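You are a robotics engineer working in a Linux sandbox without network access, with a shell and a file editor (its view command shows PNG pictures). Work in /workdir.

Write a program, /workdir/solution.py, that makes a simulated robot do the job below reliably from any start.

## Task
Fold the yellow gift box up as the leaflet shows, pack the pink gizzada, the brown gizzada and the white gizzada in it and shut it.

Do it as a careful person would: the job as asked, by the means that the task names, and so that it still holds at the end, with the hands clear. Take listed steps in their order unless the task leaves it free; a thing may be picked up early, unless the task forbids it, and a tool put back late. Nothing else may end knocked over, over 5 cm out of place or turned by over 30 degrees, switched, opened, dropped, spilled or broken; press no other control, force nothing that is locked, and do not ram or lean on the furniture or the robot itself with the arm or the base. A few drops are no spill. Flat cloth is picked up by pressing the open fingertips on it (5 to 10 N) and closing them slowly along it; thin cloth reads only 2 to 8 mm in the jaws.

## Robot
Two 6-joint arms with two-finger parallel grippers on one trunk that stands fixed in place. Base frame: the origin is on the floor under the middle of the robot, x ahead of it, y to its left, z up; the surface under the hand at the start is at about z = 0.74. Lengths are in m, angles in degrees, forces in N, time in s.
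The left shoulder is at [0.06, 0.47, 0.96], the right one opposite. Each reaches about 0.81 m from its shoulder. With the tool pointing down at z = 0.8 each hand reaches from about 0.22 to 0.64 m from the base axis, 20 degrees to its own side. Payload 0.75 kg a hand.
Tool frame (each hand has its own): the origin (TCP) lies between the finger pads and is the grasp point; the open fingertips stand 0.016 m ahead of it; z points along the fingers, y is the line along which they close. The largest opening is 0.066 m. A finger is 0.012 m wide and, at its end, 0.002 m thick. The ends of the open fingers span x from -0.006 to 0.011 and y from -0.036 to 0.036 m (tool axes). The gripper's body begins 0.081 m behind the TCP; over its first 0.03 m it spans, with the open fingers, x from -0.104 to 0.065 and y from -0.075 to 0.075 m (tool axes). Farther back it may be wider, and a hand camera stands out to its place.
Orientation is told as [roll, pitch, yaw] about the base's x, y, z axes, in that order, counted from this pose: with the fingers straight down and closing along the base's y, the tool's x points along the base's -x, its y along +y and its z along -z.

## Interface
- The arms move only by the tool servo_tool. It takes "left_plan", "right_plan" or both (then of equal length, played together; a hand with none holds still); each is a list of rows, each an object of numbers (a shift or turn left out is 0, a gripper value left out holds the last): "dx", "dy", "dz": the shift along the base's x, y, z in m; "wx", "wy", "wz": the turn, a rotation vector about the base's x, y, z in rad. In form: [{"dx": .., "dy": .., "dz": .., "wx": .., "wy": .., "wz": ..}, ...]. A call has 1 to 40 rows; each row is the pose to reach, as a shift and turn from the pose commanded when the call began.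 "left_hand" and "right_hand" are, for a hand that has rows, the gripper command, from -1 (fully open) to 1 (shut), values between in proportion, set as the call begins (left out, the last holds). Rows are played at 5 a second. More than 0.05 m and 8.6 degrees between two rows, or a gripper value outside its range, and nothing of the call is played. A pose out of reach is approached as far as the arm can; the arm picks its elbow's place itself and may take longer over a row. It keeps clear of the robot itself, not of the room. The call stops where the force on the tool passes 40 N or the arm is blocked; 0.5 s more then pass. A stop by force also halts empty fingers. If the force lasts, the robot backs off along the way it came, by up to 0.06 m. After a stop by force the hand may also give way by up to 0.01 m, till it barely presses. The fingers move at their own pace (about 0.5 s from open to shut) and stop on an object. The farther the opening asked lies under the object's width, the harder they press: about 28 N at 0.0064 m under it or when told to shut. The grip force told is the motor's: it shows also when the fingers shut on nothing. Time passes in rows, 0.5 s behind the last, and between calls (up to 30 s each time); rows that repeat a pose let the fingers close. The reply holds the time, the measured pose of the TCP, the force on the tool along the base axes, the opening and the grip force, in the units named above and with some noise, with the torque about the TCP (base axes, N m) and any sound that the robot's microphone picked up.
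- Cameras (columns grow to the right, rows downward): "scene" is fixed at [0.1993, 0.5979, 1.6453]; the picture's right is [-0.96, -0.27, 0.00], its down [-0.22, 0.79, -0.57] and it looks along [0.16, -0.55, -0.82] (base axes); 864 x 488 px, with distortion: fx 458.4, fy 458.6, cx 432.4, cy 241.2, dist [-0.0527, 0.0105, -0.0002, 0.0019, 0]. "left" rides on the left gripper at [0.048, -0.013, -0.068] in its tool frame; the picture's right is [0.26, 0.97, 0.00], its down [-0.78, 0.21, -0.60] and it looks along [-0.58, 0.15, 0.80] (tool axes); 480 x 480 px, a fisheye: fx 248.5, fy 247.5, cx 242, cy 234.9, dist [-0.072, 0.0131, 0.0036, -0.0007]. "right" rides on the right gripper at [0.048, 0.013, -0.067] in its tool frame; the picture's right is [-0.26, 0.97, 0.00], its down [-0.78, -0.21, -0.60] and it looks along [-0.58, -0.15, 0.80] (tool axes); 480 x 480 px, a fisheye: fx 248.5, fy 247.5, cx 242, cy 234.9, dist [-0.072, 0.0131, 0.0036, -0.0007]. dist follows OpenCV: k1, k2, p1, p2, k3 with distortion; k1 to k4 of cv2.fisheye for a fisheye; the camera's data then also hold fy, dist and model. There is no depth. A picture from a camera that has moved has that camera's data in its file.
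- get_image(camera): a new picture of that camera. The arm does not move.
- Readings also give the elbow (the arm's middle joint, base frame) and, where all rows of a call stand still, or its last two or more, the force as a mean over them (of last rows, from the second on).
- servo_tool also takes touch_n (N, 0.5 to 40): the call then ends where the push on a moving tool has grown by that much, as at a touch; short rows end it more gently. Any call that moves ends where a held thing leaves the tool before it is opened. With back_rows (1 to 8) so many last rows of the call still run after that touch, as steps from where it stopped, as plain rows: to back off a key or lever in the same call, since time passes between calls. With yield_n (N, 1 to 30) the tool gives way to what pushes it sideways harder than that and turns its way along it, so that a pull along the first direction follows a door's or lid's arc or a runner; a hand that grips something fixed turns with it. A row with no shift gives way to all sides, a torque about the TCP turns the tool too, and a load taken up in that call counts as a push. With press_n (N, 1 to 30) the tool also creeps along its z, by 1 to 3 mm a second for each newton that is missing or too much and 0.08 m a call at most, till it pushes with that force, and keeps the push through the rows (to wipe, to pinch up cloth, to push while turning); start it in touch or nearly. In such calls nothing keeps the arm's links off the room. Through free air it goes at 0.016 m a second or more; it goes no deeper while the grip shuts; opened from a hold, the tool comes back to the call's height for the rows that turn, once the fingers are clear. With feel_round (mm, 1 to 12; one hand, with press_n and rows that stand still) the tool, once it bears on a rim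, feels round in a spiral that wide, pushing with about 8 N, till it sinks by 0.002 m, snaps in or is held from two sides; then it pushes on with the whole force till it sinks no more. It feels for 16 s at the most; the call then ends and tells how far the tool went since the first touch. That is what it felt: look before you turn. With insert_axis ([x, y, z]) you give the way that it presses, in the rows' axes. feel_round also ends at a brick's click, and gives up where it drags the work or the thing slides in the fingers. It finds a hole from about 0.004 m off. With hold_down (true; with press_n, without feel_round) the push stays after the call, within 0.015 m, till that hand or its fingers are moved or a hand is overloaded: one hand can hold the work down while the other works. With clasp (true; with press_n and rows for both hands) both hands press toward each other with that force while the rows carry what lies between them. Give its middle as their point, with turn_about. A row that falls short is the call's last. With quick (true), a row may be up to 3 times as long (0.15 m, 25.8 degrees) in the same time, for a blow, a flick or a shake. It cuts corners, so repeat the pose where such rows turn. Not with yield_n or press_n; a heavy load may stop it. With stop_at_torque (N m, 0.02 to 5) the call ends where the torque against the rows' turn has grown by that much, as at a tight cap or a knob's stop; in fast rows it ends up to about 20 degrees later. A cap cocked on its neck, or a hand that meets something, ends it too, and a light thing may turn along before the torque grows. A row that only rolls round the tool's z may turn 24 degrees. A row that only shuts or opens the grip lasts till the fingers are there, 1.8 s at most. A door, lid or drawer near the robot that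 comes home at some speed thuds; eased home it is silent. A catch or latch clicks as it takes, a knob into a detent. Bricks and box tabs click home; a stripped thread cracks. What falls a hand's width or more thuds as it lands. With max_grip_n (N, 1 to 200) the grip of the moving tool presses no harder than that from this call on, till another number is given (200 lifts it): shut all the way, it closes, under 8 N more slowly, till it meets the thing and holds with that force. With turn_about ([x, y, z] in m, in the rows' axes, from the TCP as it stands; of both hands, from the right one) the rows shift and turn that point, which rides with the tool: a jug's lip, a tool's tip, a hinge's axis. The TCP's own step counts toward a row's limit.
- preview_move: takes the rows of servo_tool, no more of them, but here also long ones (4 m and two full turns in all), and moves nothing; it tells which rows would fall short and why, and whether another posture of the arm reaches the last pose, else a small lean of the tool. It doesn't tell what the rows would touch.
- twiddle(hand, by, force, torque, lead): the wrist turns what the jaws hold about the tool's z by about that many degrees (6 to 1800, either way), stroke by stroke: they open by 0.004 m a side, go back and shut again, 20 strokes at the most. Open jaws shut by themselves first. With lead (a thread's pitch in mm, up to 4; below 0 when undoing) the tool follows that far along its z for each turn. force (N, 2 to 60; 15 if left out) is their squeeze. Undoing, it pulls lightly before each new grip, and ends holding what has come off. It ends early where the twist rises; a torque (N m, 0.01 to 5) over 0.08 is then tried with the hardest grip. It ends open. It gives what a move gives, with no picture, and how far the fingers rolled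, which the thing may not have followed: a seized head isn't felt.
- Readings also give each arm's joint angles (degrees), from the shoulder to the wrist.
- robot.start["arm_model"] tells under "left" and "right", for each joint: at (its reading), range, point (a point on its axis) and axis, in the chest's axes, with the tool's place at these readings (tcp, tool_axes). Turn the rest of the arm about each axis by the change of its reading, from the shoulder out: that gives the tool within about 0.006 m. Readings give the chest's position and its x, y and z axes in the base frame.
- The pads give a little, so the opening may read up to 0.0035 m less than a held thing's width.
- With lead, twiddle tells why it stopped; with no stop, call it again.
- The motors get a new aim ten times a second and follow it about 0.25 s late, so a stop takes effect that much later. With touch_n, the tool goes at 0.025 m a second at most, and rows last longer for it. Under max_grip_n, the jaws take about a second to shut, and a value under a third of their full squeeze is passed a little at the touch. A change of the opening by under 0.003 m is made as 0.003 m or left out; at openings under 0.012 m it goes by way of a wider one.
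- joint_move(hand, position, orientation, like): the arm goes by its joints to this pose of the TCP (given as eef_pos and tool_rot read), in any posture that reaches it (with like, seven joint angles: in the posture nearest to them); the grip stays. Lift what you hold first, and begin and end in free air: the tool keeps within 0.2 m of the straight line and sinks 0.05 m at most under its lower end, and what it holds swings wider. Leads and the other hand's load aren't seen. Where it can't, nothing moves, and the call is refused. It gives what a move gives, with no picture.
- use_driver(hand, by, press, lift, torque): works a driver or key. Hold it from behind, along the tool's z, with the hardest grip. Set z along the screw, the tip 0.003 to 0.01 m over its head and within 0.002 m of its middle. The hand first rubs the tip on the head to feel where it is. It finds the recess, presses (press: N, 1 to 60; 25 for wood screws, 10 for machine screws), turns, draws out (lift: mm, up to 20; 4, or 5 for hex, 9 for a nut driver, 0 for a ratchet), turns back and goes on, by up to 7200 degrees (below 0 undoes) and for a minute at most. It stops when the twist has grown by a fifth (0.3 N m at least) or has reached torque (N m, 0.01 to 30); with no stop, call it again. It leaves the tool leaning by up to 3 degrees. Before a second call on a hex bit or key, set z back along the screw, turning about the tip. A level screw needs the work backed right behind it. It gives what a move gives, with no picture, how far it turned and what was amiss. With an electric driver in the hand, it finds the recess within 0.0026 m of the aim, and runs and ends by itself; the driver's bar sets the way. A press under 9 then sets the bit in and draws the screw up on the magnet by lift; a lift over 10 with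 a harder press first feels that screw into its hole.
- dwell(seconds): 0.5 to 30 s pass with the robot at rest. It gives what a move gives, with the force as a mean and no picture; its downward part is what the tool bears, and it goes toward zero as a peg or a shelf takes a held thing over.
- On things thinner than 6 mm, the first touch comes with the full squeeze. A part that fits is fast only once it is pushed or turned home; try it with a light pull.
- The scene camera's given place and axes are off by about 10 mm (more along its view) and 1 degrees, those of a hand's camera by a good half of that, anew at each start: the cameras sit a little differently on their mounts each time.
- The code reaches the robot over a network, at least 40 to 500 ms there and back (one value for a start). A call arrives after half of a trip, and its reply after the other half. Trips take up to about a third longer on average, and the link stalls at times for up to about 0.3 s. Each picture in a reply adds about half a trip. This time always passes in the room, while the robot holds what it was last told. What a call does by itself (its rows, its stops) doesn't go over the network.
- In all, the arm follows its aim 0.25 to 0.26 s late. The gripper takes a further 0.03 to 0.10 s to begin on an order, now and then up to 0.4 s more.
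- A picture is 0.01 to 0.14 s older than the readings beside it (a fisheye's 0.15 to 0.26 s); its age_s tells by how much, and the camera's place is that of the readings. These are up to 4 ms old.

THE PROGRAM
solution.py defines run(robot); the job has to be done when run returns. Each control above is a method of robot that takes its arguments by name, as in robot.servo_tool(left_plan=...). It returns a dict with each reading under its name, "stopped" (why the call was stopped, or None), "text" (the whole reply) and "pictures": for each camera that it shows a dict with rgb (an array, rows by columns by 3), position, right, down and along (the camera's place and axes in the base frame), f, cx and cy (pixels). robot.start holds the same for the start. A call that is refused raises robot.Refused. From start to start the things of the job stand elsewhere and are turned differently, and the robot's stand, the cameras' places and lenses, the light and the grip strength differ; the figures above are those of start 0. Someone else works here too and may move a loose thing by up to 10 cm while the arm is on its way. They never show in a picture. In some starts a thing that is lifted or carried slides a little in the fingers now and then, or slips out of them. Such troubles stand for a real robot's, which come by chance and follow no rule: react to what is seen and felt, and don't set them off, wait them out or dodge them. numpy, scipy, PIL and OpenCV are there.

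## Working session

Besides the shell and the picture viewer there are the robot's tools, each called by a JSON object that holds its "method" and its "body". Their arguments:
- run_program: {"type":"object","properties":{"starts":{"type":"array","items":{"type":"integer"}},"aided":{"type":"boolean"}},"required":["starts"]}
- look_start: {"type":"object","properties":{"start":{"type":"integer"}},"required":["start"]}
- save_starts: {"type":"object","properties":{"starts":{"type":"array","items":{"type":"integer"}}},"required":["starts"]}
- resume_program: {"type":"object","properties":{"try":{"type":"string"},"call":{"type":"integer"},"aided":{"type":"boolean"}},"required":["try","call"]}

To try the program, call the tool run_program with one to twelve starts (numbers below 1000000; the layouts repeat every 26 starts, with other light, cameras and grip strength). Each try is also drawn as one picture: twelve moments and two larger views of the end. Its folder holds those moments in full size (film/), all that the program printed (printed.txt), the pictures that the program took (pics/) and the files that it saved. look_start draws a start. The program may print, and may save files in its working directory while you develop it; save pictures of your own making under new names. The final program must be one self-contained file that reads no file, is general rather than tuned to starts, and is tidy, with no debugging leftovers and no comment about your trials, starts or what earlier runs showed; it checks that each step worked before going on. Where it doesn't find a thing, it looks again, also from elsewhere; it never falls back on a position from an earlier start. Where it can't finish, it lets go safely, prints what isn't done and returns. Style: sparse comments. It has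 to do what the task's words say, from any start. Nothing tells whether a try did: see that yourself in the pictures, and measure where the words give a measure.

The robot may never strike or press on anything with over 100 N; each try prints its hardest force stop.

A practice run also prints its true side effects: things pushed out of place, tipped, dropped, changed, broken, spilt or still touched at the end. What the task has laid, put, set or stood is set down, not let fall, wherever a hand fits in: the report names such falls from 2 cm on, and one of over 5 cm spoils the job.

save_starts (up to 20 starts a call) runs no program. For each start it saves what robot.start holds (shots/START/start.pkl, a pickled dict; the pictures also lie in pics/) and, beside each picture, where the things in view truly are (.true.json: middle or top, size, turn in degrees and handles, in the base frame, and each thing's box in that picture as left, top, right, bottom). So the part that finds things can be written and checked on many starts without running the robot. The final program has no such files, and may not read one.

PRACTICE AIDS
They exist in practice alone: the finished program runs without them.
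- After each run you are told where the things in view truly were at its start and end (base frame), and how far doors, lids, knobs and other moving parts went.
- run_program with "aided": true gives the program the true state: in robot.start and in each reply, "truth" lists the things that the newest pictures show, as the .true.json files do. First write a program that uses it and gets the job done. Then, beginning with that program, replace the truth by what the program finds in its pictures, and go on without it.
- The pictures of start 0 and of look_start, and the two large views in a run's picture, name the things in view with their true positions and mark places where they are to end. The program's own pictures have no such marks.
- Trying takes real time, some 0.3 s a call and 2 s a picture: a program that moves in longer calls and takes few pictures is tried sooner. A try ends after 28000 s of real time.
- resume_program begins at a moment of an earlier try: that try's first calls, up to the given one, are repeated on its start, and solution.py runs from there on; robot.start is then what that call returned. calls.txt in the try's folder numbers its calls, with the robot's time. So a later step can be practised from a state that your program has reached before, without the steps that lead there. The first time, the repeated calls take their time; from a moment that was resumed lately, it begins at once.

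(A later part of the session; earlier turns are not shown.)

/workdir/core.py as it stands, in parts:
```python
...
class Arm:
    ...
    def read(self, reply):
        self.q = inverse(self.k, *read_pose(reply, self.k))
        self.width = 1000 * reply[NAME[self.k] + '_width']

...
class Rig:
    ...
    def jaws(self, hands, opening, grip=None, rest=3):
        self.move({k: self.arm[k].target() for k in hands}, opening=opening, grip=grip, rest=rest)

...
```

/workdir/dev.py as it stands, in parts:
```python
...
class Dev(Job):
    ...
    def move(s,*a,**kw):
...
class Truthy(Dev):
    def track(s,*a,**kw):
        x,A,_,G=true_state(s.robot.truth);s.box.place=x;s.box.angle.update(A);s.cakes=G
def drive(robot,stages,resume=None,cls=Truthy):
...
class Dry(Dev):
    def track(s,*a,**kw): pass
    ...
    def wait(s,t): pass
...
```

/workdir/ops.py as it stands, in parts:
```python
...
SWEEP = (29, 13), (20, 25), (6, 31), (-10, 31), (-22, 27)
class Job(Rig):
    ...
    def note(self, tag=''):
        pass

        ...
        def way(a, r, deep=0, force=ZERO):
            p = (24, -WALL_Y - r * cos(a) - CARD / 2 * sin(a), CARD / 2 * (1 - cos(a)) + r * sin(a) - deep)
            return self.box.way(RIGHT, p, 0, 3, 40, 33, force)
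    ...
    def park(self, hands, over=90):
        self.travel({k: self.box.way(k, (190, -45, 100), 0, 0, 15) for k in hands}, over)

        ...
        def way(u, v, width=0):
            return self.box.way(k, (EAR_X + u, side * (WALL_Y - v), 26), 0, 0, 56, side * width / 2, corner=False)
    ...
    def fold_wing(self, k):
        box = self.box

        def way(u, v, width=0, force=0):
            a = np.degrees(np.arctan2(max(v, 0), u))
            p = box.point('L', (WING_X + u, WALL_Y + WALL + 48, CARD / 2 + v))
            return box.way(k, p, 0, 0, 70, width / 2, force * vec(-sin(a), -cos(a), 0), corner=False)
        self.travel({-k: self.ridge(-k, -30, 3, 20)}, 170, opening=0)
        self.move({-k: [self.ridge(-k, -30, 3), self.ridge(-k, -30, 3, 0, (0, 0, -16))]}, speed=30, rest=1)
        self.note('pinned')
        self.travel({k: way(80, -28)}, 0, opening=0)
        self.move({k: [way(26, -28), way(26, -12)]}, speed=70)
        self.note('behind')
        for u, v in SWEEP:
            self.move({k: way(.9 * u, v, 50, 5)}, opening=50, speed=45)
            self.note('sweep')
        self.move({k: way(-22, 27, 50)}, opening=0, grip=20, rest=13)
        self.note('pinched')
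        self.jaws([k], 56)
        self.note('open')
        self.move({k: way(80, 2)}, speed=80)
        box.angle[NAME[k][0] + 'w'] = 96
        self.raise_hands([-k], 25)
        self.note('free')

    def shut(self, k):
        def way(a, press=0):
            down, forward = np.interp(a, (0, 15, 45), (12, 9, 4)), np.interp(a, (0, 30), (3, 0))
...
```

```bash
cd /workdir && cat dev.py && cat solution.py && cat geo.py && cat d.sh p.sh
```

```text
import pickle,traceback,sys
from ops import *
np.set_printoptions(precision=1,suppress=True,linewidth=200)
SHORT={'front wall':'F','back wall':'B','lid':'L','tuck flap':'T'}
for s in ('left','right'):
    for a,b in (('front ear','fe'),('back ear','be'),('outer wall','o'),('wall top','t'),('inner wall','i'),('lid wing','w')): SHORT[s+' '+a]=s[0]+b
class Spy:
    def __init__(s,robot,n=0): s.r=robot;s.n=n;s.start=robot.start;s.truth=robot.start.get('truth');s.Refused=robot.Refused;s.pics=[]
    def __getattr__(s,name):
        def f(**kw):
            r=getattr(s.r,name)(**kw);s.n+=1;s.truth=r.get('truth',s.truth)
            extra=[l for l in r['text'].split('\n') if not l.startswith(('t:','left_','right_','chest','left joints','right joints','stop'))]
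            if name!='get_image' and (extra or r['stopped']): print('  !!',r['stopped'],str(extra)[:300])
            return r
        return f
REF={'F':((0,-75.5),(0,-51.6)),'B':((0,75.6),(0,51.6)),'L':((0,149.5),(0,99.6)),'T':((0,219.9),(0,199.1))}
for s_,k_ in (('l',-1),('r',1)):
    for n_,c_,p_ in (('fe',(127,-74.1),(105,-76.2)),('be',(127,74.1),(105,76.2)),('w',(114,150.6),(97,148)),('o',(132.5,0),(108.2,0)),('t',(159.8,0),(156.3,0)),('i',(186.3,0),(163.2,0))):
        REF[s_+n_]=((k_*c_[0],c_[1]),(k_*p_[0],p_[1]))
def true_state(t):
    t=t['things'] if isinstance(t,dict) else t
    T={x['name']:x for x in t};b=T['yellow gift box']
    S={SHORT[n[16:]]:x for n,x in T.items() if 'now' in x};A={n:x['now'] for n,x in S.items()}
    miss=set()
    for n in S:
        while (n:=PANELS[n][0])!='floor':
            if n not in A: miss.add(n)
    miss=sorted(miss)
    def f(x):
        F=folded({**dict.fromkeys(HINGES,0),**A,**dict(zip(miss,x[6:]))});R=about(2,x[2])@exp_rot([x[4],x[5],0]);o=vec(x[0],x[1],740+x[3])
        r=[R@(0,0,1.5)+o-1000*vec(*b['centre']),[x[2]-b['yaw']],.3*x[4:6]/(1+10*b['tilt'])*5,x[6:]*.001]
        for n,v in S.items():
            for key,p in zip(('centre','pivot'),REF[n]): r.append(R@(F[n][0]@vec(*p,1.5)+F[n][1])+o-1000*vec(*v[key]))
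        return np.concatenate(r)
    x=least_squares(f,np.r_[1000*vec(*b['centre'][:2]),b['yaw'],0,0,0,np.full(len(miss),45.)]).x
    A.update(zip(miss,x[6:]))
    return x[:3],A,b['tilt'],{n.split()[0]:vec(*x['centre'])*1000 for n,x in T.items() if n.endswith('gizzada')}
def fmt(A): return ' '.join(f'{n}={A[n]:.0f}' for n in sorted(A) if abs(A[n])>.5 or abs(OLD.get(n,0))>1)
CAL22={LEFT:np.r_[.42,.72,-.65,-1.31,3.47,-1.52,11.36,1.67,2.73+1,np.zeros(6)],RIGHT:np.r_[-1.79,.03,0,5.33,-2.35,.62,-8.16,-4.31,.7+1,np.zeros(6)]}
SEEN={};OLD={}
class Dev(Job):
    verbose=True;last=''
    def note(s,tag=''):
        o=f'{s.robot.n} {tag}'
        if s.verbose:
          for k,a in s.arm.items():
            sig=(tuple(a.goal),round(a.width/3))
            if SEEN.get(k)==sig: continue
            SEEN[k]=sig
            p=s.box.local(a.pose().p);e=p-s.box.local(a.target().p)
            o+=f' | {NAME[k][0]} {p.round().astype(int)} e{e.round().astype(int)} w{a.width:.0f} g{s.reply[NAME[k]+"_finger_force"]:.0f}'
        if s.robot.truth:
            x,A,tilt,_=true_state(s.robot.truth);d=s.box.local(np.r_[x[:2],TABLE])[:2]
            o+=f' | box d{d} {wrap(x[2]-s.box.yaw):.1f} {"tilt %s "%tilt if tilt else ""}{fmt({n:v for n,v in A.items() if abs(v-OLD.get(n,0))>1.2 or not tag})}';OLD.update({n:v for n,v in A.items() if abs(v-OLD.get(n,0))>1.2})
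        print(o,flush=True)
    def play(s,rows,options):
        import geo
        c={}
        if s.verbose:
          n=max(map(len,rows.values()));W=s._ways[:] if 0 else None
          for i in sorted(set(list(range(0,n,1 if s.free else 2))+[n-1])):
            h={}
            for k,a in s.arm.items():
                w=a.width if NAME[k]+'_hand' not in options else 33*(1-options[NAME[k]+'_hand'])
                h[k]=(s._aimed[k][min(i,len(s._aimed[k])-1)] if k in rows and s._aimed[k] else a.target(),w)
            for key,v in geo.clear(s.box,h,leaf=635-s.box.place[0]).items(): c[key]=min(v,c.get(key,1e9))
          c={k:v for k,v in c.items() if s.free and v<4 and not k.endswith('floor') or not ('.f' in k.split('/')[0] and '.' not in k.split('/')[1] and k.split('/')[1] not in('table','leaflet'))}
          t=geo.worst(c,s.margin)
          if t and t!=Dev.last: print('   ~',s.robot.n+1,t)
          Dev.last=t
        for k in rows: del s._aimed[k][:len(rows[k])]
        s.send(rows,options)
    def send(s,rows,options): Job.play(s,rows,options)
    margin=8;free=False
    def travel(s,*a,**kw):
        s.free=True
        try: super().travel(*a,**kw)
        finally: del s.free
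    def move(s,*a,**kw):
        s._aimed={k:[] for k in NAME}
        for k,arm in s.arm.items(): arm.aim=(lambda k,arm:lambda w:(s._aimed[k].append(w),Arm.aim(arm,w))[1])(k,arm)
        try: super().move(*a,**kw)
        except Slipped: raise
        except Trouble:
            for k,p in a[0].items():
                for w in (p if isinstance(p,list) else [p]): print('    q',NAME[k],s.arm[k].solve(w).round())
            raise
        finally:
            for arm in s.arm.values(): del arm.aim
    def shot(s,c='scene'): return s.robot.get_image(camera=c)
class Truthy(Dev):
    def track(s,*a,**kw):
        x,A,_,G=true_state(s.robot.truth);s.box.place=x;s.box.angle.update(A);s.cakes=G
def drive(robot,stages,resume=None,cls=Truthy):
    if robot is None: return dry(stages,resume)
    spy=Spy(robot,resume[1] if resume else 0);job=cls(spy);hist={}
    try:
        if resume:
            hist=pickle.load(open(f'/workdir/runs/{resume[0]}/hist.pkl','rb'));hist={n:v for n,v in hist.items() if n<=resume[1]}
            job.__dict__.update(pickle.loads(hist[resume[1]]))
        else:
            job.synchronise()
            if cls is Truthy:
                for k in NAME: job.arm[k].errors=CAL22[k]
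                job.track()
        for st in stages:
            eval(st,dict(globals(),j=job)) if isinstance(st,str) else st(job)
            hist[spy.n]=pickle.dumps({k:v for k,v in job.__dict__.items() if k!='robot'})
            print('== done',st if isinstance(st,str) else st.__name__,'call',spy.n,'t',job.reply['t'])
    except Exception: print(traceback.format_exc()[-900:]);job.note('exc')
    finally: pickle.dump(hist,open('hist.pkl','wb'));print('\n'*3+' '*3000)
def tips(j,k):
    a=j.arm[k];p,R=a.pose()[:2]
    return [min((j.box.local(p+R@vec(x,s*k*a.width/2,0)) for x in(-6,6)),key=lambda v:v[2]) for s in(-1,1)]
class FakeRobot:
    n=0;truth=None
class Dry(Dev):
    def track(s,*a,**kw): pass
    def note(s,tag=''): pass
    def wait(s,t): pass
    def shot(s,c=0): pass
    def send(s,rows,options):
        s.robot.n+=1
        for k in rows:
            a=s.arm[k];a.q=a.goal;a.command=rows[k][-1]
            if NAME[k]+'_hand' in options: a.width=33*(1-options[NAME[k]+'_hand'])
def dry(stages,resume):
    job=Dry.__new__(Dry);job.robot=FakeRobot();job.robot.n=resume[1]
    job.__dict__.update(pickle.loads(pickle.load(open(f'/workdir/runs/{resume[0]}/hist.pkl','rb'))[resume[1]]))
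    for st in stages:
        eval(st,dict(globals(),j=job)) if isinstance(st,str) else st(job)
        print('== dry',st if isinstance(st,str) else st.__name__,job.robot.n)
    return job
import sys; sys.path.insert(0,'/workdir')
from dev import *
def run(robot): drive(robot,['j.clamp(LEFT,365,-10),j.unclamp(LEFT),j.park([LEFT]),j.track()',
'j.fold_tuck(),j.track()','j.fold_wing(LEFT),j.park([RIGHT],175),j.track()','j.park([LEFT],0),j.fold_wing(RIGHT),j.park([LEFT],175),j.track()','j.park([RIGHT],0),j.shut(RIGHT),j.park([RIGHT]),j.wait(3),j.note()'],resume=('046_start22',167))
from blank import *
from scipy.spatial import ConvexHull
from functools import lru_cache
np.set_printoptions(precision=1,suppress=True,linewidth=200)
def bx(x,y,z): return np.array([(a,b,c) for a in x for b in y for c in z],float)
class Part:
    def __init__(s,V):
        h=ConvexHull(V);s.V=V[h.vertices];s.E=np.unique(h.equations.round(6),axis=0);s.T=V[h.simplices]
        e={tuple(sorted((t[i],t[i-1]))) for t in h.simplices for i in range(3)}
        s.P=np.concatenate([np.linspace(V[a],V[b],int(norm(V[a]-V[b])/6)+2) for a,b in e])
    def dist(s,P): return (P@s.E[:,:3].T+s.E[:,3]).max(1).min()
@lru_cache(None)
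def parts(k,w):
    D={}
    for s,n in ((1,'f+'),(-1,'f-')):
        V=np.r_[bx((-6,6),(0,2),(0,)),bx((-20,20),(0,20),(-40,)),bx((-29,29),(2,26),(-60,)),bx((-29,29),(4,28),(-68,)),bx((-22,22),(5,28),(-97,))]
        V[:,1]=s*(V[:,1]+w/2);D[n]=Part(V)
    D['rail']=Part(bx((-32,23),(-75,75),(-97,-118)))
    D['body']=Part(np.r_[bx((-40,20),(-26,26),(-118,)),bx((-38,38),(-38,38),(-160,-235))])
    D['d405']=Part(np.array([(x,y,z) for y in(-23,23) for x,z in((-40,-147),(-76,-153),(-108,-135),(-100,-107),(-66,-125),(-40,-128))],float))
    D['cam']=Part(np.array([(x,k*12+y,z) for y in(-12,12) for x,z in((22,-104),(22,-98),(50,-84),(63,-96),(48,-111))],float))
    return D
def _pts(poly):
    poly=np.array(poly,float)
    e=np.concatenate([np.linspace(a,b,int(norm(a-b)/2)+2) for a,b in zip(poly,np.roll(poly,-1,0))])
    g=np.mgrid[poly[:,0].min():poly[:,0].max():3,poly[:,1].min():poly[:,1].max():3].reshape(2,-1).T
    g=g[[cv2.pointPolygonTest(poly.astype(np.float32),tuple(p),False)>0 for p in g]]
    p=np.r_[e,g];return np.c_[p,np.full(len(p),1.5)]
PTS={n:_pts(v[4]) for n,v in PANELS.items()}
ARM={k:Arm.__new__(Arm) for k in NAME}
for k,a in ARM.items(): a.k=k;a.errors=np.zeros(15)
def mkbox(x=360,y=0,**A):
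    b=Box();b.place=vec(x,y,-90)
    for n,v in A.items():
        for m in ([n] if n in HINGES else ['l'+n,'r'+n]): b.angle[m]=v
    return b
def forearm(k,way):
    q=ARM[k].solve(way);J=chain(k,q)[3];return np.linspace(J[3],J[2],12)
def clear(box,hands,leaf=270):
    """hands: {k:(way,width)} -> {label: clearance}"""
    F=folded(box.angle);W={n:box.world(PTS[n]@F[n][0].T+F[n][1]) for n in PTS};out={}
    for k,(way,w) in hands.items():
        h=NAME[k][0].upper();D=parts(k,round(w))
        for n,P in W.items():
            Q=(P-way.p)@way.R
            for m,part in D.items():
                lo,hi=part.V.min(0)-30,part.V.max(0)+30;q=Q[((Q>lo)&(Q<hi)).all(1)]
                if len(q): out[f'{h}.{m}/{n}']=part.dist(q)-1.5
        for m,part in D.items():
            V=part.V@way.R.T+way.p
            if m[0]!='f': out[f'{h}.{m}/table']=V[:,2].min()-TABLE
            else: out[f'{h}.{m}/table']=V[part.V[:,2]<-30][:,2].min()-TABLE+15
            out[f'{h}.{m}/stand']=np.maximum(V[:,0]-185,V[:,2]-880).min()+10
            out[f'{h}.{m}/leaflet']=(box.place[0]+leaf+.3*(V[:,2]-TABLE)-V[:,0]).min()
        q=ARM[k].solve(way);m=np.minimum(q-LIMITS[0],LIMITS[1]-q);out[f'{h}.joint{m.argmin()+1}']=m.min()*2
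    if len(hands)==2:
        for k in NAME:
            (a,wa),(b,wb)=hands[k],hands[-k]
            for m,p in parts(k,round(wa)).items():
                Q=(p.P@a.R.T+a.p-b.p)@b.R
                for n,o in parts(-k,round(wb)).items():
                    key=f'L.{m}/R.{n}' if k==LEFT else f'L.{n}/R.{m}';out[key]=min(out.get(key,1e9),o.dist(Q))
            for n,o in parts(-k,round(wb)).items(): out[f'{NAME[k][0].upper()}.arm/{n}']=o.dist((forearm(k,a)-b.p)@b.R)-30
    return out
def worst(c,lim=12,skip=(),n=8): return ' '.join(f'{k}={v:.0f}' for k,v in sorted(c.items(),key=lambda x:x[1]) if v<lim and not any(s in k for s in skip))[:n*22]
def low(c,skip=()): return min(v for k,v in c.items() if not any(s in k for s in skip))
def render(box,hands,az=20,el=25,size=420,scale=1.,centre=(0,0,80)):
    V=about(0,el-90)@about(2,-az);T=[];F=folded(box.angle)
    for n,v in PANELS.items():
        p=np.c_[v[4],np.full(len(v[4]),1.5)]@F[n][0].T+F[n][1];c=p.mean(0)
        T+=[(np.array([c,a,b]),(40,200,240),(1,2)) for a,b in zip(p,np.roll(p,-1,0))]
    for k,(way,w) in hands.items():
        for part in parts(k,round(w)).values(): T+=[(box.local(t@way.R.T+way.p),(200,140,110) if k==LEFT else (120,130,200),None) for t in part.T]
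    im=np.full((size,size,3),255,np.uint8);Z=np.full((size,size),-1e9);yy,xx=np.mgrid[:size,:size]
    for t,col,e in T:
        u=(t-centre)@V.T*scale*[1,-1,1]+[size/2,size/2,0];n=np.cross(u[1]-u[0],u[2]-u[0])
        if abs(n[2])<1e-6: continue
        m=np.zeros((size,size),np.uint8);cv2.fillConvexPoly(m,np.int32(u[:,:2]*8),1,8,3);m=m>0
        z=np.clip(u[0,2]-(n[0]*(xx[m]-u[0,0])+n[1]*(yy[m]-u[0,1]))/n[2],u[:,2].min(),u[:,2].max());ok=z>Z[m];n/=norm(n)
        i=(yy[m][ok],xx[m][ok]);Z[i]=z[ok];im[i]=np.array(col)*(.5+.5*abs(n@[.3,-.5,.81]))
    return im
def show(frames,views=((0,5),(90,5),(25,40)),**kw):
    cv2.imwrite('m.png',np.vstack([np.hstack([render(b,h,*v,**kw) for v in views]) for b,h in frames]))
from scipy.optimize import minimize
def optimise(f,x0,step,n=250,tries=1):
    """f(x)->dict of clearances"""
    def cost(x):
        v=np.array(list(f(x).values()));return np.log(np.exp(-np.minimum(v,60)/3).sum())*3
    x0=np.array(x0,float);step=np.broadcast_to(step,x0.shape)
    for _ in range(tries): x0=minimize(cost,x0,method='Nelder-Mead',options=dict(maxfev=n,initial_simplex=np.r_[[x0],x0+np.diag(step)])).x
    print(x0.round(),worst(f(x0),25,n=7));return x0
def merge(cs):
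    c={}
    for d in cs:
        for k,v in d.items(): c[k]=min(v,c.get(k,1e9))
    return c
cd /workdir; python3 -c "import solution; solution.run(None)" 2>&1 | tail -${1:-40}
#!/bin/bash
d=$(ls -d runs/${1}* | tail -1); grep -v '^\s*$' $d/printed.txt | cut -c1-${2:-260}
```

```bash
cd /workdir && ./p.sh 047 | grep -v "~" | tail -90; ls runs/047*; ls runs/047*/film
```

```text
170 clamped | l [-36 -51  17] e[ 1  1 -1] w2 g33 | r [184 -42  98] e[ 0  2 -3] w44 g0 | box d[0.1 0.8] -0.2 B=89 F=90 li=99 lo=90 lt=80 rbe=90 rfe=90 ri=96 ro=90 rt=84 rw=2
171 placed | l [-39 -48  18] e[-2  4 -1] w2 g33 | box d[-4.  5.] 0.4 tilt 1 
== done j.clamp(LEFT,365,-10),j.unclamp(LEFT),j.park([LEFT]),j.track() call 175 t 357.8
179 steadied | l [-83  55 118] e[-3  1 -4] w2 g33 | box d[0.2 0.7] -0.1 tilt 1 
181 behind | r [-36  67 175] e[-1  1 -2] w0 g26 | box d[0.3 0.6] -0.1 tilt 2 L=2 rt=82
182 sweep | r [-31  69 177] e[ 4  3 -1] w49 g0 | box d[1.7 0.1] -2.9 L=4 T=16 rt=84
183 sweep | r [-30  64 175] e[ 5 10  6] w49 g0 | box d[1.7 0.2] -2.9 tilt 1 L=5 T=23
184 sweep | r [-30  61 175] e[ 5 13 20] w49 g0 | box d[1.8 0.1] -3.0 T=25
185 sweep | r [-32  58 150] e[ 3 11 11] w50 g0 | box d[2.9 2.6] -1.6 T=97
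186 astride | r [-33  55 145] e[ 2 12 16] w28 g0 | box d[3.6 4.8] -0.1 B=91 L=1 T=122 rt=83
188 alone | l [-167   53  142] e[-2 -1 -3] w24 g0 | box d[3.3 4.8] -0.1 
189 pinched | r [-39  58 145] e[-4  7 20] w2 g32 | box d[-1.7  7.6] 0.1 tilt 2 L=3 T=172
190 dwell | box d[-2.1  7.9] 0.1 tilt 2 
191 open | r [-38  35 123] e[-3  0 -2] w64 g0 | box d[-2.3  7.7] 0.0 L=1 T=103
193 free | l [-185  -46   98] e[-1 -1 -4] w24 g0 | r [-37  34 174] e[-2 -1  0] w64 g0 | box d[-2.3  7.7] 0.0 
== done j.fold_tuck(),j.track() call 193 t 396.4
195 pinned | r [-31  45 150] e[-1  0  0] w0 g25 | box d[-0.1 -0.2] -0.0 T=112
197 behind | l [-126   61   93] e[-3  0 -4] w0 g26 | box d[-0.1 -0.1] 0.0 
198 sweep | l [-123   56   93] e[ 1 -6 -4] w50 g0 | box d[ 0. -0.] 0.0 lw=44
199 sweep | l [-110   39   93] e[  5 -11  -4] w50 g0 | box d[-0. -0.] 0.0 lw=74
200 sweep | l [-96  32  93] e[  6 -12  -4] w50 g0 | box d[-0.  -0.1] 0.0 lw=40
201 sweep | l [-84  41  97] e[ 4 -2  1] w50 g0 | box d[-0.1 -0.1] 0.0 
202 sweep | l [-77  53  99] e[0 5 3] w50 g0 | box d[-0.1 -0.1] 0.0 
203 pinched | l [-77  49  93] e[-2  1 -4] w2 g20 | box d[-0.  -0.4] 0.2 lw=8
204 open | l [-77  48  94] e[-2  0 -2] w56 g0 | box d[-0.  -0.4] 0.2 lw=23
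206 free | l [-179   46   94] e[-2 -2 -4] w56 g0 | r [-29  44 171] e[ 1 -2 -5] w0 g26 | box d[0.4 0.1] -0.0 T=104
== done j.fold_wing(LEFT),j.park([RIGHT],175),j.track() call 207 t 424.9
210 pinned | l [ 29  44 151] e[-1 -1  0] w0 g25 | r [184 -45  96] e[ 0  0 -5] w0 g26 | box d[ 0.1 -0.1] 0.1 T=112
212 behind | r [122  62  95] e[-1  1 -3] w0 g26 | box d[0.1 0.1] -0.0 T=114
213 sweep | r [120  59  96] e[-3 -2 -1] w50 g0 | box d[ 0.1 -0.2] -0.0 rw=44
214 sweep | r [107  40  93] e[ -8 -10  -4] w50 g0 | box d[ 0.1 -0.2] -0.0 rw=80
215 sweep | r [95 37 95] e[-7 -7 -2] w50 g0 | box d[ 0.1 -0.2] -0.1 rw=97
216 sweep | r [83 43 97] e[-5 -1  0] w50 g0 | box d[ 0.1 -0.2] -0.0 rw=118
217 sweep | r [74 50 97] e[-3  3  0] w50 g1 | box d[ 0.1 -0.2] -0.0 rw=138
218 pinched | r [74 47 93] e[-1 -1 -3] w6 g20 | box d[ 0.4 -0.6] -0.3 rw=172
219 open | r [74 46 94] e[-1 -2 -2] w56 g0 | box d[ 0.4 -0.6] -0.4 rw=131
221 free | l [ 28  41 173] e[-2 -4 -2] w0 g25 | r [178  48  94] e[ 1  0 -4] w56 g0 | box d[ 0.4 -0.5] -0.4 T=104 rw=74
== done j.park([LEFT],0),j.fold_wing(RIGHT),j.park([LEFT],175),j.track() call 222 t 456.1
225 on | l [-186  -47   98] e[-2 -1 -4] w0 g25 | r [ -2  48 150] e[-2  0  0] w0 g26 | box d[-0.7  0. ] -0.1 T=109 rt=85
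226 lid 8 | r [ -2  30 148] e[-2 -6 -1] w0 g26 | box d[-0.6  0.1] -0.0 L=10
227 lid 15 | r [ -2  21 146] e[-2 -3 -1] w0 g26 | box d[-0.6  0.1] -0.0 L=15
228 lid 30 | r [ -2   1 137] e[-2  1  1] w0 g26 | box d[-0.4  0.1] 0.1 L=27 T=106 li=94 lt=85 lw=20
229 lid 45 | r [ -2  -8 133] e[-2 11 12] w0 g26 | box d[ 0.1 -0.8] -0.0 L=32 li=90 lt=89 lw=19 ri=84 rt=95 rw=76
230 lid 55 | r [ -1  -8 132] e[-1 20 25] w0 g26 | box d[ 0.1 -0.7] -0.0 
231 lid 62 | r [ -4  -8 132] e[-4 24 36] w0 g26 | box d[-2.  -0.5] -0.2 rw=74
  !! stopped in row 2 (right hand): the force on the tool passed its limit at 45 N (the readings are from after the stop); the commanded pose is now the measured one []
    q right [  58.   34.   85.    5.   44. -131.]
  File "/workdir/dev.py", line 82, in move
    try: super().move(*a,**kw)
  File "/workdir/core.py", line 228, in move
    self.play({k: x[i:i + 40] for k, x in rows.items()}, dict(options))
  File "/workdir/dev.py", line 72, in play
    s.send(rows,options)
  File "/workdir/dev.py", line 73, in send
    def send(s,rows,options): Job.play(s,rows,options)
  File "/workdir/core.py", line 248, in play
    raise (Slipped if 'left the tool' in why else Trouble)(f'a move was cut short ({why})')
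core.Trouble: a move was cut short (stopped in row 2 (right hand): the force on the tool passed its limit at 45 N (the readings are from after the stop); the commanded pose is now the measured one)
232 exc | l [-187  -47   97] e[0 0 0] w0 g25 | r [ -9  -8 135] e[0 0 0] w0 g0 | box d[-6.3 -3.1] -0.7 L=31 T=105 lw=20
calls.txt
film
film.png
hist.pkl
printed.txt
solution.py
00_276s.png
01_291s.png
02_310s.png
03_328s.png
04_345s.png
05_364s.png
06_364s.png
07_390s.png
08_411s.png
09_434s.png
10_459s.png
11_474s.png
```

View /workdir/start0/pics/000_scene.png

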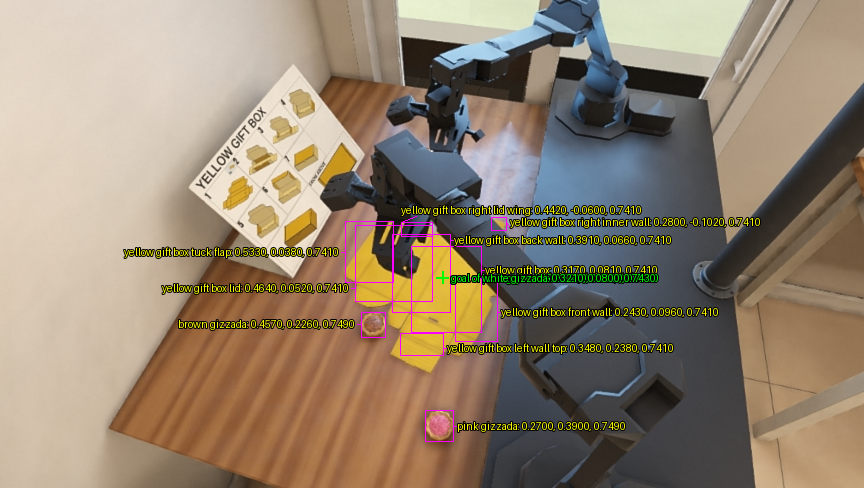

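View /workdir/runs/047_start22/film.png

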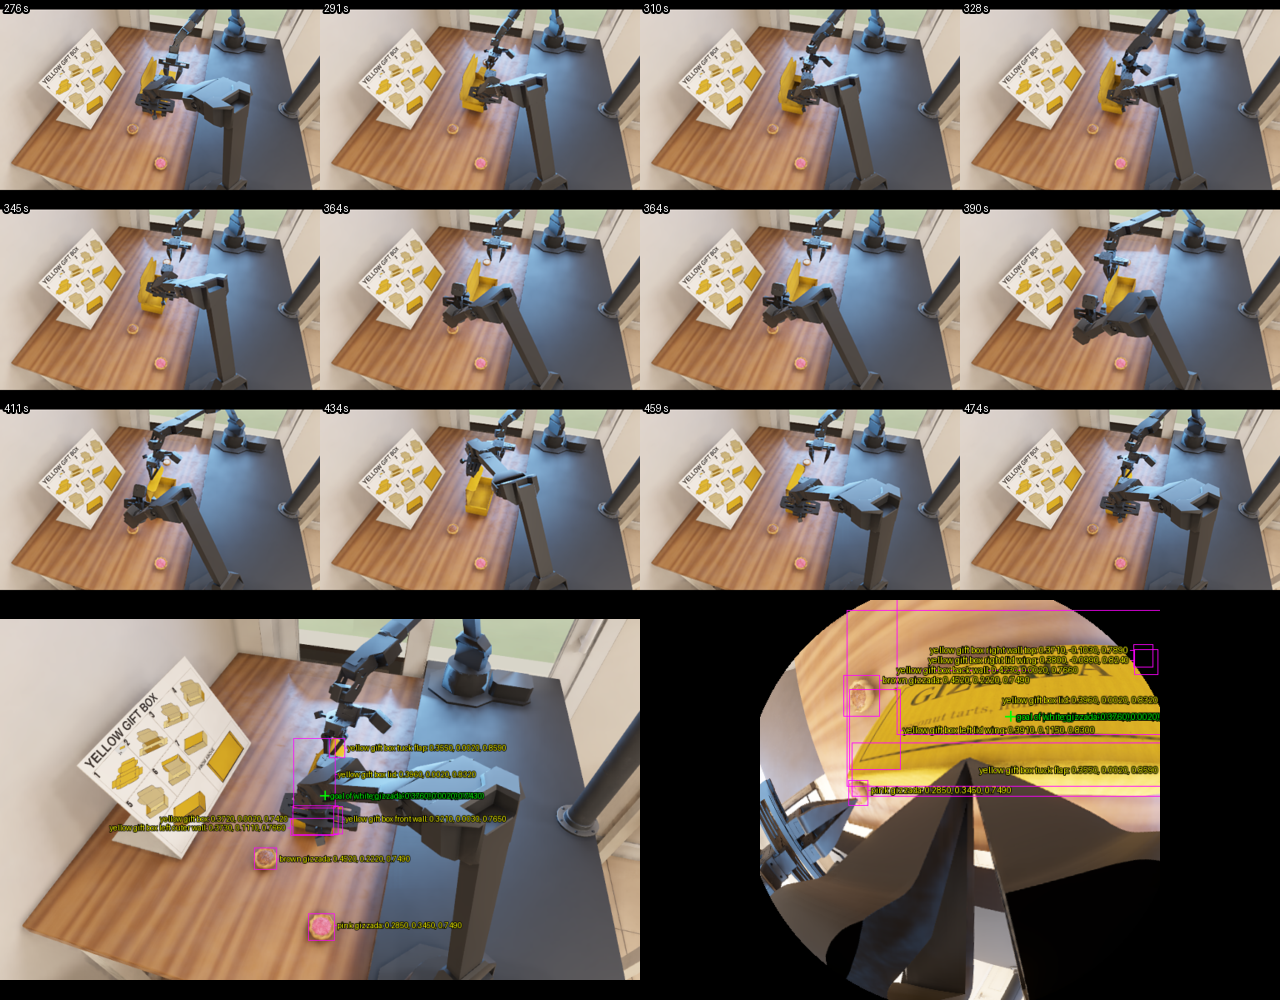

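```bash
cd /workdir && ./p.sh 046 | grep -v "~" | tail -50; cat cam.py vis.py mont.py
```

```text
175 sweep | r [-32  55 176] e[3 1 7] w49 g0 | box d[-0.2  1.2] -2.9 tilt 1 T=39
176 sweep | r [-34  46 149] e[ 1 -2 -6] w49 g0 | box d[-0.4  1.3] -2.9 T=93
177 sweep | r [-34  48 136] e[ 1  1 -3] w50 g1 | box d[-0.1  2.1] -2.4 T=120
178 sweep | r [-31  57 120] e[ 4  6 -7] w50 g2 | box d[-0.   2.1] -2.4 B=92 L=2 T=152
180 alone | l [-167   53  141] e[-2  0 -4] w30 g0 | box d[17.2 52.8] 23.5 T=122
181 pinched | r [-31  53 108] e[  4   1 -17] w7 g33 | box d[-3.4 -9.3] -2.1 tilt 6 L=-1 T=172
182 dwell | box d[-3.7 -9.1] -2.2 tilt 6 
183 open | r [-30  51 108] e[  5   0 -17] w60 g0 | box d[-7.  10.7] -7.2 B=90 T=103
185 free | l [-186  -46   98] e[-2 -1 -3] w30 g0 | r [185 -43  98] e[ 1  2 -4] w60 g0 | box d[-7.  10.5] -7.2 
== done j.fold_tuck(),j.track() call 185 t 382.9
188 clamped | l [ 48 -49  17] e[-2  2 -2] w2 g33 | box d[0.  2.8] 0.6 
189 placed | l [ 46 -50  17] e[-4  2 -2] w2 g33 | box d[-1.7  2.8] 0.1 tilt 1 
191 behind | r [117  64  77] e[ 0  1 -3] w0 g26 | box d[-0.2 -0. ] -0.1 tilt 1 
192 sweep | r [117  60  80] e[-3 -3 -1] w45 g0 | box d[ 0.6 -1. ] -0.3 tilt 4 B=92 L=6 rw=23
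193 sweep | r [117  56  81] e[ 4  4 -4] w45 g0 | box d[ 0.6 -1.5] -0.3 tilt 5 rw=30
194 sweep | r [112  56  82] e[11  9 -6] w45 g0 | box d[-0.3 -2.5] 0.1 tilt 5 rw=36
195 sweep | r [100  64  90] e[11 17  0] w45 g0 | box d[-2.  -3.4] 1.1 tilt 4 rw=24
196 sweep | r [90 68 91] e[11 17  1] w45 g0 | box d[-2.3 -3.7] 1.3 tilt 3 rw=26
197 pinched | r [78 57 88] e[ 3  7 -1] w0 g0 | box d[-2.4 -3.8] 1.2 tilt 2 L=4 rw=19
198 open | r [85 66 90] e[10 17  0] w55 g0 | box d[ 2.  -7.5] -0.8 tilt 4 L=12 T=98 rw=21
200 free | r [182 -44  99] e[-2  1 -3] w56 g0 | box d[  7.2 -12.3] -3.2 L=2 rw=14
== done j.clamp(LEFT,395,-10,32,-45),j.track(),j.fold_wing(RIGHT),j.unclamp(LEFT),j.park([LEFT]),j.track() call 204 t 417.3
207 clamped | l [-185  -53   98] e[-2 -3 -3] w50 g0 | r [-50 -49  15] e[ 0  2 -3] w2 g33 | box d[0.5 1.8] -0.5 
208 placed | r [-49 -50  15] e[ 1  2 -3] w2 g34 | box d[2.4 0.8] -1.0 tilt 1 
210 behind | l [-120   61   76] e[-3 -1 -4] w0 g26 | box d[ 0.4 -0.4] 0.0 tilt 1 
211 sweep | l [-120   58   78] e[ 0 -3 -2] w45 g0 | box d[-0.3 -1.2] 0.8 tilt 3 L=6 lw=22
212 sweep | l [-116   49   78] e[-3 -2 -6] w45 g0 | box d[-0.6 -1.8] 0.9 tilt 5 lw=46
213 sweep | l [-99  38  83] e[ 3 -7 -4] w46 g0 | box d[-0.3 -1.8] 0.9 tilt 1 L=1 lw=93
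214 sweep | l [-87  43  89] e[ 2 -2  0] w46 g0 | box d[-0.3 -1.9] 0.9 B=90 L=-1 lw=117
215 sweep | l [-80  50  89] e[0 1 1] w46 g1 | box d[-0.3 -1.9] 0.9 lw=133
216 pinched | l [-76  48  87] e[-1  0 -1] w6 g28 | box d[-0.2 -1.9] 0.8 L=1 lw=172
217 open | l [-76  48  87] e[-1  0 -2] w56 g0 | box d[-0.2 -1.9] 0.9 lw=129
219 free | l [-185  -45   98] e[-1  0 -4] w56 g0 | box d[-0.2 -1.9] 0.9 L=-1 lw=83
== done j.clamp(RIGHT,395,-10,32,-45),j.track(),j.fold_wing(LEFT),j.unclamp(RIGHT),j.park([RIGHT]),j.track() call 223 t 450.5
225 astride | r [ -6  36 129] e[ 0 -3 -7] w30 g0 | box d[0.  0.1] 0.1 L=4 T=129
226 lid 15 | r [ -3  14 112] e[  3  -3 -18] w22 g5 | box d[  1.7 -43.7] 0.1 tilt 8 L=-1 T=153
227 lid 30 | r [ -4  -2 110] e[  2  -1 -10] w30 g2 | box d[  0.2 -42. ] -0.4 T=139
228 lid 45 | r [ -4 -11 101] e[ 2  4 -4] w30 g3 | box d[  0.2 -45.2] -0.6 L=3
229 lid 55 | r [ -4 -22  91] e[ 2  2 -5] w30 g2 | box d[ -0.6 -56.3] -1.5 B=92 T=140
230 lid 62 | r [ -4 -28  84] e[ 2  0 -5] w30 g2 | box d[ -0.8 -64.1] -1.7 L=2
231 lid 68 | r [ -2 -32  75] e[ 4  0 -7] w30 g2 | box d[ -0.1 -69.7] -2.0 L=0 T=142 ro=89
232 lid 75 | r [ -3 -34  69] e[ 3  2 -5] w30 g2 | box d[ -0.1 -72. ] -2.1 
233 lid 82 | r [ -4 -34  65] e[ 2  3 -1] w30 g1 | box d[ -0.4 -72.9] -2.0 L=-1
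234 lid 88 | r [ -5 -29  65] e[1 9 7] w30 g1 | box d[ -0.2 -72.8] -2.0 tilt 3 T=144
235 press | r [ -5 -27  65] e[ 1 11 11] w30 g0 | box d[ -0.5 -72.7] -2.0 tilt 3 
236 press | box d[ -0.7 -72.7] -2.1 tilt 4 T=146
237 press | box d[ -0.8 -72.8] -2.1 tilt 4 
238 free | r [ -2 -35 128] e[ 4  3 -5] w30 g1 | box d[ -0.1 -92.9] -2.0 tilt 14 T=121
240  | r [185 -43  98] e[ 1  2 -3] w30 g1 | box d[180.2 -91.3] -1.1 tilt 9 B=90 F=90 L=-1 T=118 lbe=89 li=99 lo=90 lt=80 lw=83 rbe=89 ro=89 rt=83 rw=14
== done j.shut(RIGHT),j.park([RIGHT]),j.wait(3),j.note() call 240 t 477.8
import numpy as np, cv2, json
def load(p):
    c=json.load(open(p+'.json'))
    c={k:(np.array(v) if isinstance(v,list) else v) for k,v in c.items()}
    c['rgb']=cv2.imread(p+'.png')[:,:,::-1].copy()
    return c
def project(c,P):
    P=np.asarray(P,float)
    d=P-c['position']
    x,y,z=d@c['right'],d@c['down'],d@c['along']
    k=c['dist']
    if c['model']=='fisheye':
        r=np.hypot(x,y)+1e-12; t=np.arctan2(r,z); t2=t*t
        s=t*(1+t2*(k[0]+t2*(k[1]+t2*(k[2]+t2*k[3]))))/r
        u,v=x*s,y*s
    else:
        x,y=x/z,y/z; r2=x*x+y*y; s=1+r2*(k[0]+r2*(k[1]+r2*k[4]))
        u=x*s+2*k[2]*x*y+k[3]*(r2+2*x*x); v=y*s+k[2]*(r2+2*y*y)+2*k[3]*x*y
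    return np.stack([u*c['f']+c['cx'],v*c['fy']+c['cy']],-1)
def truth(i):
    T={}
    for c in ('scene','left','right'):
        for t in json.load(open(f'shots/{i}/pics/000_{c}.true.json'))['things']: T[t['name']]=t
    return T
from kin import *
import cv2
from scipy.optimize import least_squares
from cam import project
TH=2.6
HALF=[(9,-99.6),(105,-99.6),(105,-97.5),(128,-97.5),(151,-83),(151,-57),(147,-52.5),(156,-51.6),(156,-48.5),(163,-48.5),(209,-46),(209,-10),(209,10),(209,46),(163,48.5),(156,48.5),(156,51.6),(147,52.5),(151,57),(151,83),(128,97.5),(105,97.5),(100,101),(112,107),(126,125),(137,153),(137,178),(99,193),(97,199),(92.4,199),(92.4,222),(86,236),(73,241.5)]
OUT=np.array(HALF+[(-x,y) for x,y in HALF[::-1]],float)
def yellow(rgb):
    f=rgb.astype(np.float32);return (f[...,1]-f[...,2])-.6*np.abs(f[...,0]-f[...,1]-.15*f[...,0])
def sample(img,uv):
    sh=uv.shape[:-1];uv=uv.reshape(-1,1,2).astype(np.float32)
    o=np.concatenate([cv2.remap(img,uv[i:i+30000],None,cv2.INTER_LINEAR) for i in range(0,len(uv),30000)])
    return o.reshape(sh+img.shape[2:])
def moved(c,x):
    R=rv(x[3:]);return dict(c,position=c['position']+x[:3],right=R@c['right'],down=R@c['down'],along=R@c['along'])
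def outline(step=4):
    P=[];N=[];I=[]
    for k,(a,b) in enumerate(zip(OUT,np.roll(OUT,-1,0))):
        L=np.linalg.norm(b-a)
        if L<12 or (abs(a[0])==abs(b[0]) and abs(a[0])==9) or abs(a[1])==10==abs(b[1]): continue
        for t in np.arange(3,L-2,step): P.append(a+(b-a)*t/L);N.append(np.array([b[1]-a[1],a[0]-b[0]])/L);I.append(k)
    return np.array(P),np.array(N),np.array(I)
def fitcam(c,bc,yaw,ranges=(30,20,12,6,4,3)):
    P,N,I=outline();Rb=rz(yaw)
    W=np.c_[P,np.full(len(P),TH)]/1000@Rb.T+bc;WN=np.c_[N,0*N[:,0]]@Rb.T
    Y=cv2.GaussianBlur(yellow(c['rgb']),(0,0),.7);V=c['rgb'].astype(np.float32)
    x=np.zeros(6)
    for rg in ranges:
        cc=moved(c,x);uv=project(cc,W);t=project(cc,W+np.cross([0,0,1],WN)*.001)-uv;n=np.c_[t[:,1],-t[:,0]];n/=np.linalg.norm(n,axis=1)[:,None]
        n*=np.sign(((project(cc,W+WN*.001)-uv)*n).sum(1))[:,None]
        s=np.arange(-rg-4,rg+4.01,.5);S=uv[:,None]+n[:,None]*s[None,:,None]
        y=sample(Y,S);gr=y[:,:-4]-y[:,4:];k=np.argmax(gr[:,6:-6],1)+8;r=np.arange(len(k))
        out=sample(V,S[r,np.minimum(k+7,len(s)-1)])
        good=(y[r,k-5]>50)&(gr[r,k-2]>20)&(y[r,k+6]<.6*y[r,k-5])&(out[:,0]>100)&(np.hypot(*(uv-[c['cx'],c['cy']]).T)<(245 if c['model']=='fisheye' else 1e9))&(uv>2).all(1)&(uv[:,0]<Y.shape[1]-3)&(uv[:,1]<Y.shape[0]-3)
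        a,b,d=gr[r,k-3],gr[r,k-2],gr[r,k-1];off=s[k]+.5*np.clip(.5*(a-d)/(a-2*b+d-1e-6),-1,1)
        tg=uv+n*off[:,None]
        if good.sum()<30: return None
        f=lambda x:np.r_[((project(moved(c,x),W[good])-tg[good])*n[good]).sum(1),x*np.array([1/.01]*3+[1/.07]*3)*(1+rg/3)]
        sol=least_squares(f,x,loss='cauchy',f_scale=max(.6,rg/6),x_scale=[.01]*3+[.05]*3);x=sol.x
    e=sol.fun[:-6];J=sol.jac
    return dict(x=x,cam=moved(c,x),n=int((abs(e)<1.5).sum()),rms=np.sqrt(np.mean(np.minimum(e**2,2.25))),H=J.T@J,pts=tg[good],e=e,seg=I[good],P=P[good],N=N[good],nn=n[good])
def draw(c,bc,yaw,f=None):
    im=cv2.resize(c['rgb'][:,:,::-1],None,fx=2,fy=2,interpolation=cv2.INTER_CUBIC)
    P=np.concatenate([np.linspace(a,b,12) for a,b in zip(OUT,np.roll(OUT,-1,0))])
    W=np.c_[P,np.full(len(P),TH)]/1000@rz(yaw).T+bc
    for cc,col in ((c,(255,0,0)),)+(((f['cam'],(0,0,255)),) if f else ()):
        cv2.polylines(im,[np.int32((project(cc,W)*2+.5)*8)],True,col,1,cv2.LINE_AA,3)
    return im
import cv2,numpy as np,glob,sys
# mont.py run pattern[,pattern] [cols] [width] [crop x0,y0,x1,y1]
d=glob.glob(f'runs/{sys.argv[1]}*')[0]
f=[]
for p in sys.argv[2].split(','): f+=sorted(glob.glob(f'{d}/pics/*{p}*.png')) if not p.startswith('f') else sorted(glob.glob(f'{d}/film/{p[1:]}*.png'))
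cols=int(sys.argv[3]) if len(sys.argv)>3 else 3
W=int(sys.argv[4]) if len(sys.argv)>4 else 500
ims=[]
for x in f:
    i=cv2.imread(x)
    if len(sys.argv)>5 and i.shape[1]>480:
        a=list(map(int,sys.argv[5].split(',')));i=i[a[1]:a[3],a[0]:a[2]]
    i=cv2.resize(i,(W,int(W*i.shape[0]/i.shape[1])),interpolation=cv2.INTER_CUBIC if W>i.shape[1] else cv2.INTER_AREA)
    cv2.putText(i,x.split('/')[-1][:-4],(5,18),0,.55,(0,255,0),2);ims.append(i)
rows=[]
for k in range(0,len(ims),cols):
    r=ims[k:k+cols];h=max(i.shape[0] for i in r);o=np.zeros((h,W*cols,3),np.uint8)
    for j,i in enumerate(r): o[:i.shape[0],j*W:(j+1)*W]=i
    rows.append(o)
cv2.imwrite('m.png',np.vstack(rows))
```

```bash
cd /workdir && python3 - <<'E'
import re
s=open('ops.py').read()
s=s.replace("""        for u, v in SWEEP:
            self.move({k: way(.9 * u, v, 50, 5)}, opening=50, speed=45)
            self.note('sweep')
        self.move({k: way(-22, 27, 50)}, opening=0, grip=20, rest=13)
        self.note('pinched')
        self.jaws([k], 56)
        self.note('open')
        self.move({k: way(80, 2)}, speed=80)
""","""        for u, v in SWEEP:
            self.move({k: way(.85 * u, .88 * v, 50, 2)}, opening=50, speed=45)
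            self.note('sweep')
        self.move({k: way(-22, 27, 50)}, opening=0, grip=20, rest=5)
        self.note('pinched')
        self.wait(10)
        self.note('dwell')
        self.jaws([k], 56)
        self.note('open')
        for u in (-10, 0, 10, 20):
            self.move({k: way(u, 2)}, speed=30)
            self.note('out')
        self.move({k: way(80, 2)}, speed=80)
""")
open('ops.py','w').write(s)
E
cat > solution.py <<'E'
import sys; sys.path.insert(0,'/workdir')
from dev import *
def run(robot): drive(robot,['j.fold_wing(LEFT),j.park([RIGHT],175),j.track()','j.park([LEFT],0),j.fold_wing(RIGHT),j.park([LEFT],175),j.track()','j.park([RIGHT],0),j.wait(5),j.note()'],resume=('047_start22',193))
E
./d.sh 20
```

```text
   ~ 196 R.f+/L=-1 R.f+/T=-0 R.f-/L=0 R.f-/T=0
== dry j.fold_wing(LEFT),j.park([RIGHT],175),j.track() 211
   ~ 215 L.f-/L=-1 L.f-/T=-0 L.f+/L=0 L.f+/T=0
== dry j.park([LEFT],0),j.fold_wing(RIGHT),j.park([LEFT],175),j.track() 230
== dry j.park([RIGHT],0),j.wait(5),j.note() 231
```

{"method": "resume_program", "body": {"try": "runs/047_start22", "call": 193, "aided": true}}

```text
start 22: the program ran to its end; ended at 490 s after 41 calls; force stops 0; side effects: none; picture: runs/048_start22/film.png
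truly, at the start (base frame, m): yellow gift box middle [0.337, -0.035, 0.741], turned -88.0 degrees; pink gizzada middle [0.285, 0.345, 0.749], turned -114.0 degrees; yellow gift box inside top [0.341, -0.035, 0.743], turned -88.0 degrees; brown gizzada middle [0.434, 0.212, 0.749], turned -131.0 degrees; white gizzada middle [0.42, -0.29, 0.749], turned 139.0 degrees; yellow gift box right outer wall middle [0.341, -0.167, 0.741], turned to -0.0 degrees (shut 90.0, open 0.0); yellow gift box right front ear middle [0.267, -0.165, 0.741], turned to -0.0 degrees (shut 90.0, open 0.0); yellow gift box right wall top middle [0.342, -0.195, 0.741], turned to 0.0 degrees (shut 90.0, open 0.0); yellow gift box left inner wall middle [0.33, 0.151, 0.741], turned to 0.0 degrees (shut 90.0, open 0.0); yellow gift box right inner wall middle [0.343, -0.221, 0.741], turned to 0.0 degrees (shut 90.0, open 0.0); yellow gift box left wall top middle [0.331, 0.125, 0.741], turned to 0.0 degrees (shut 90.0, open 0.0); yellow gift box right back ear middle [0.415, -0.159, 0.741], turned to 0.0 degrees (shut 90.0, open 0.0); yellow gift box front wall middle [0.261, -0.038, 0.741], turned to 0.0 degrees (shut 90.0, open 0.0); yellow gift box left back ear middle [0.406, 0.095, 0.741], turned to 0.0 degrees (shut 90.0, open 0.0); yellow gift box left outer wall middle [0.332, 0.098, 0.741], turned to -0.0 degrees (shut 90.0, open 0.0); yellow gift box back wall middle [0.412, -0.032, 0.741], turned to -0.0 degrees (shut 90.0, open 0.0)
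truly, at the end (base frame, m): yellow gift box middle [0.375, -0.004, 0.741], turned -89.0 degrees; pink gizzada middle [0.285, 0.345, 0.749], turned -114.0 degrees; yellow gift box inside top [0.379, -0.003, 0.743], turned -89.0 degrees; brown gizzada middle [0.452, 0.222, 0.749], turned -113.0 degrees; white gizzada middle [0.42, -0.29, 0.749], turned 139.0 degrees; yellow gift box right wall top middle [0.377, -0.109, 0.79], turned to 82.8 degrees (shut 90.0, open 0.0); yellow gift box left wall top middle [0.374, 0.102, 0.79], turned to 80.1 degrees (shut 90.0, open 0.0); yellow gift box right lid wing middle [0.409, -0.102, 0.84], turned to 83.5 degrees (shut 90.0, open 0.0); yellow gift box left front ear middle [0.345, 0.101, 0.764], turned to 89.4 degrees (shut 90.0, open 0.0); yellow gift box left lid wing middle [0.407, 0.09, 0.84], turned to 103.0 degrees (shut 90.0, open 0.0); yellow gift box right outer wall middle [0.377, -0.112, 0.766], turned to 89.4 degrees (shut 90.0, open 0.0); yellow gift box left outer wall middle [0.374, 0.105, 0.766], turned to 89.5 degrees (shut 90.0, open 0.0); yellow gift box right inner wall middle [0.377, -0.105, 0.767], turned to 96.3 degrees (shut 90.0, open 0.0); yellow gift box left inner wall middle [0.374, 0.098, 0.767], turned to 98.9 degrees (shut 90.0, open 0.0); yellow gift box tuck flap middle [0.403, -0.003, 0.884], turned to 103.4 degrees (shut 90.0, open 0.0); yellow gift box front wall middle [0.324, -0.004, 0.765], turned to 90.2 degrees (shut 90.0, open 0.0)
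truly, parts that move: yellow gift box right outer wall turns from 90 (shut) to 0 (open) degrees: -0 at the start, -0 to 89.5 on the way, 89.4 at the end; yellow gift box right front ear turns from 90 (shut) to 0 (open) degrees: -0 at the start, -0 to -0 on the way, -0 at the end; yellow gift box right wall top turns from 90 (shut) to 0 (open) degrees: 0 at the start, 0 to 82.8 on the way, 82.8 at the end; yellow gift box left inner wall turns from 90 (shut) to 0 (open) degrees: 0 at the start, 0 to 98.9 on the way, 98.9 at the end; yellow gift box right inner wall turns from 90 (shut) to 0 (open) degrees: 0 at the start, 0 to 96.3 on the way, 96.3 at the end; yellow gift box left wall top turns from 90 (shut) to 0 (open) degrees: 0 at the start, 0 to 80.1 on the way, 80.1 at the end; yellow gift box right back ear turns from 90 (shut) to 0 (open) degrees: 0 at the start, 0 to 0 on the way, 0 at the end; yellow gift box front wall turns from 90 (shut) to 0 (open) degrees: 0 at the start, 0 to 90.2 on the way, 90.2 at the end
```

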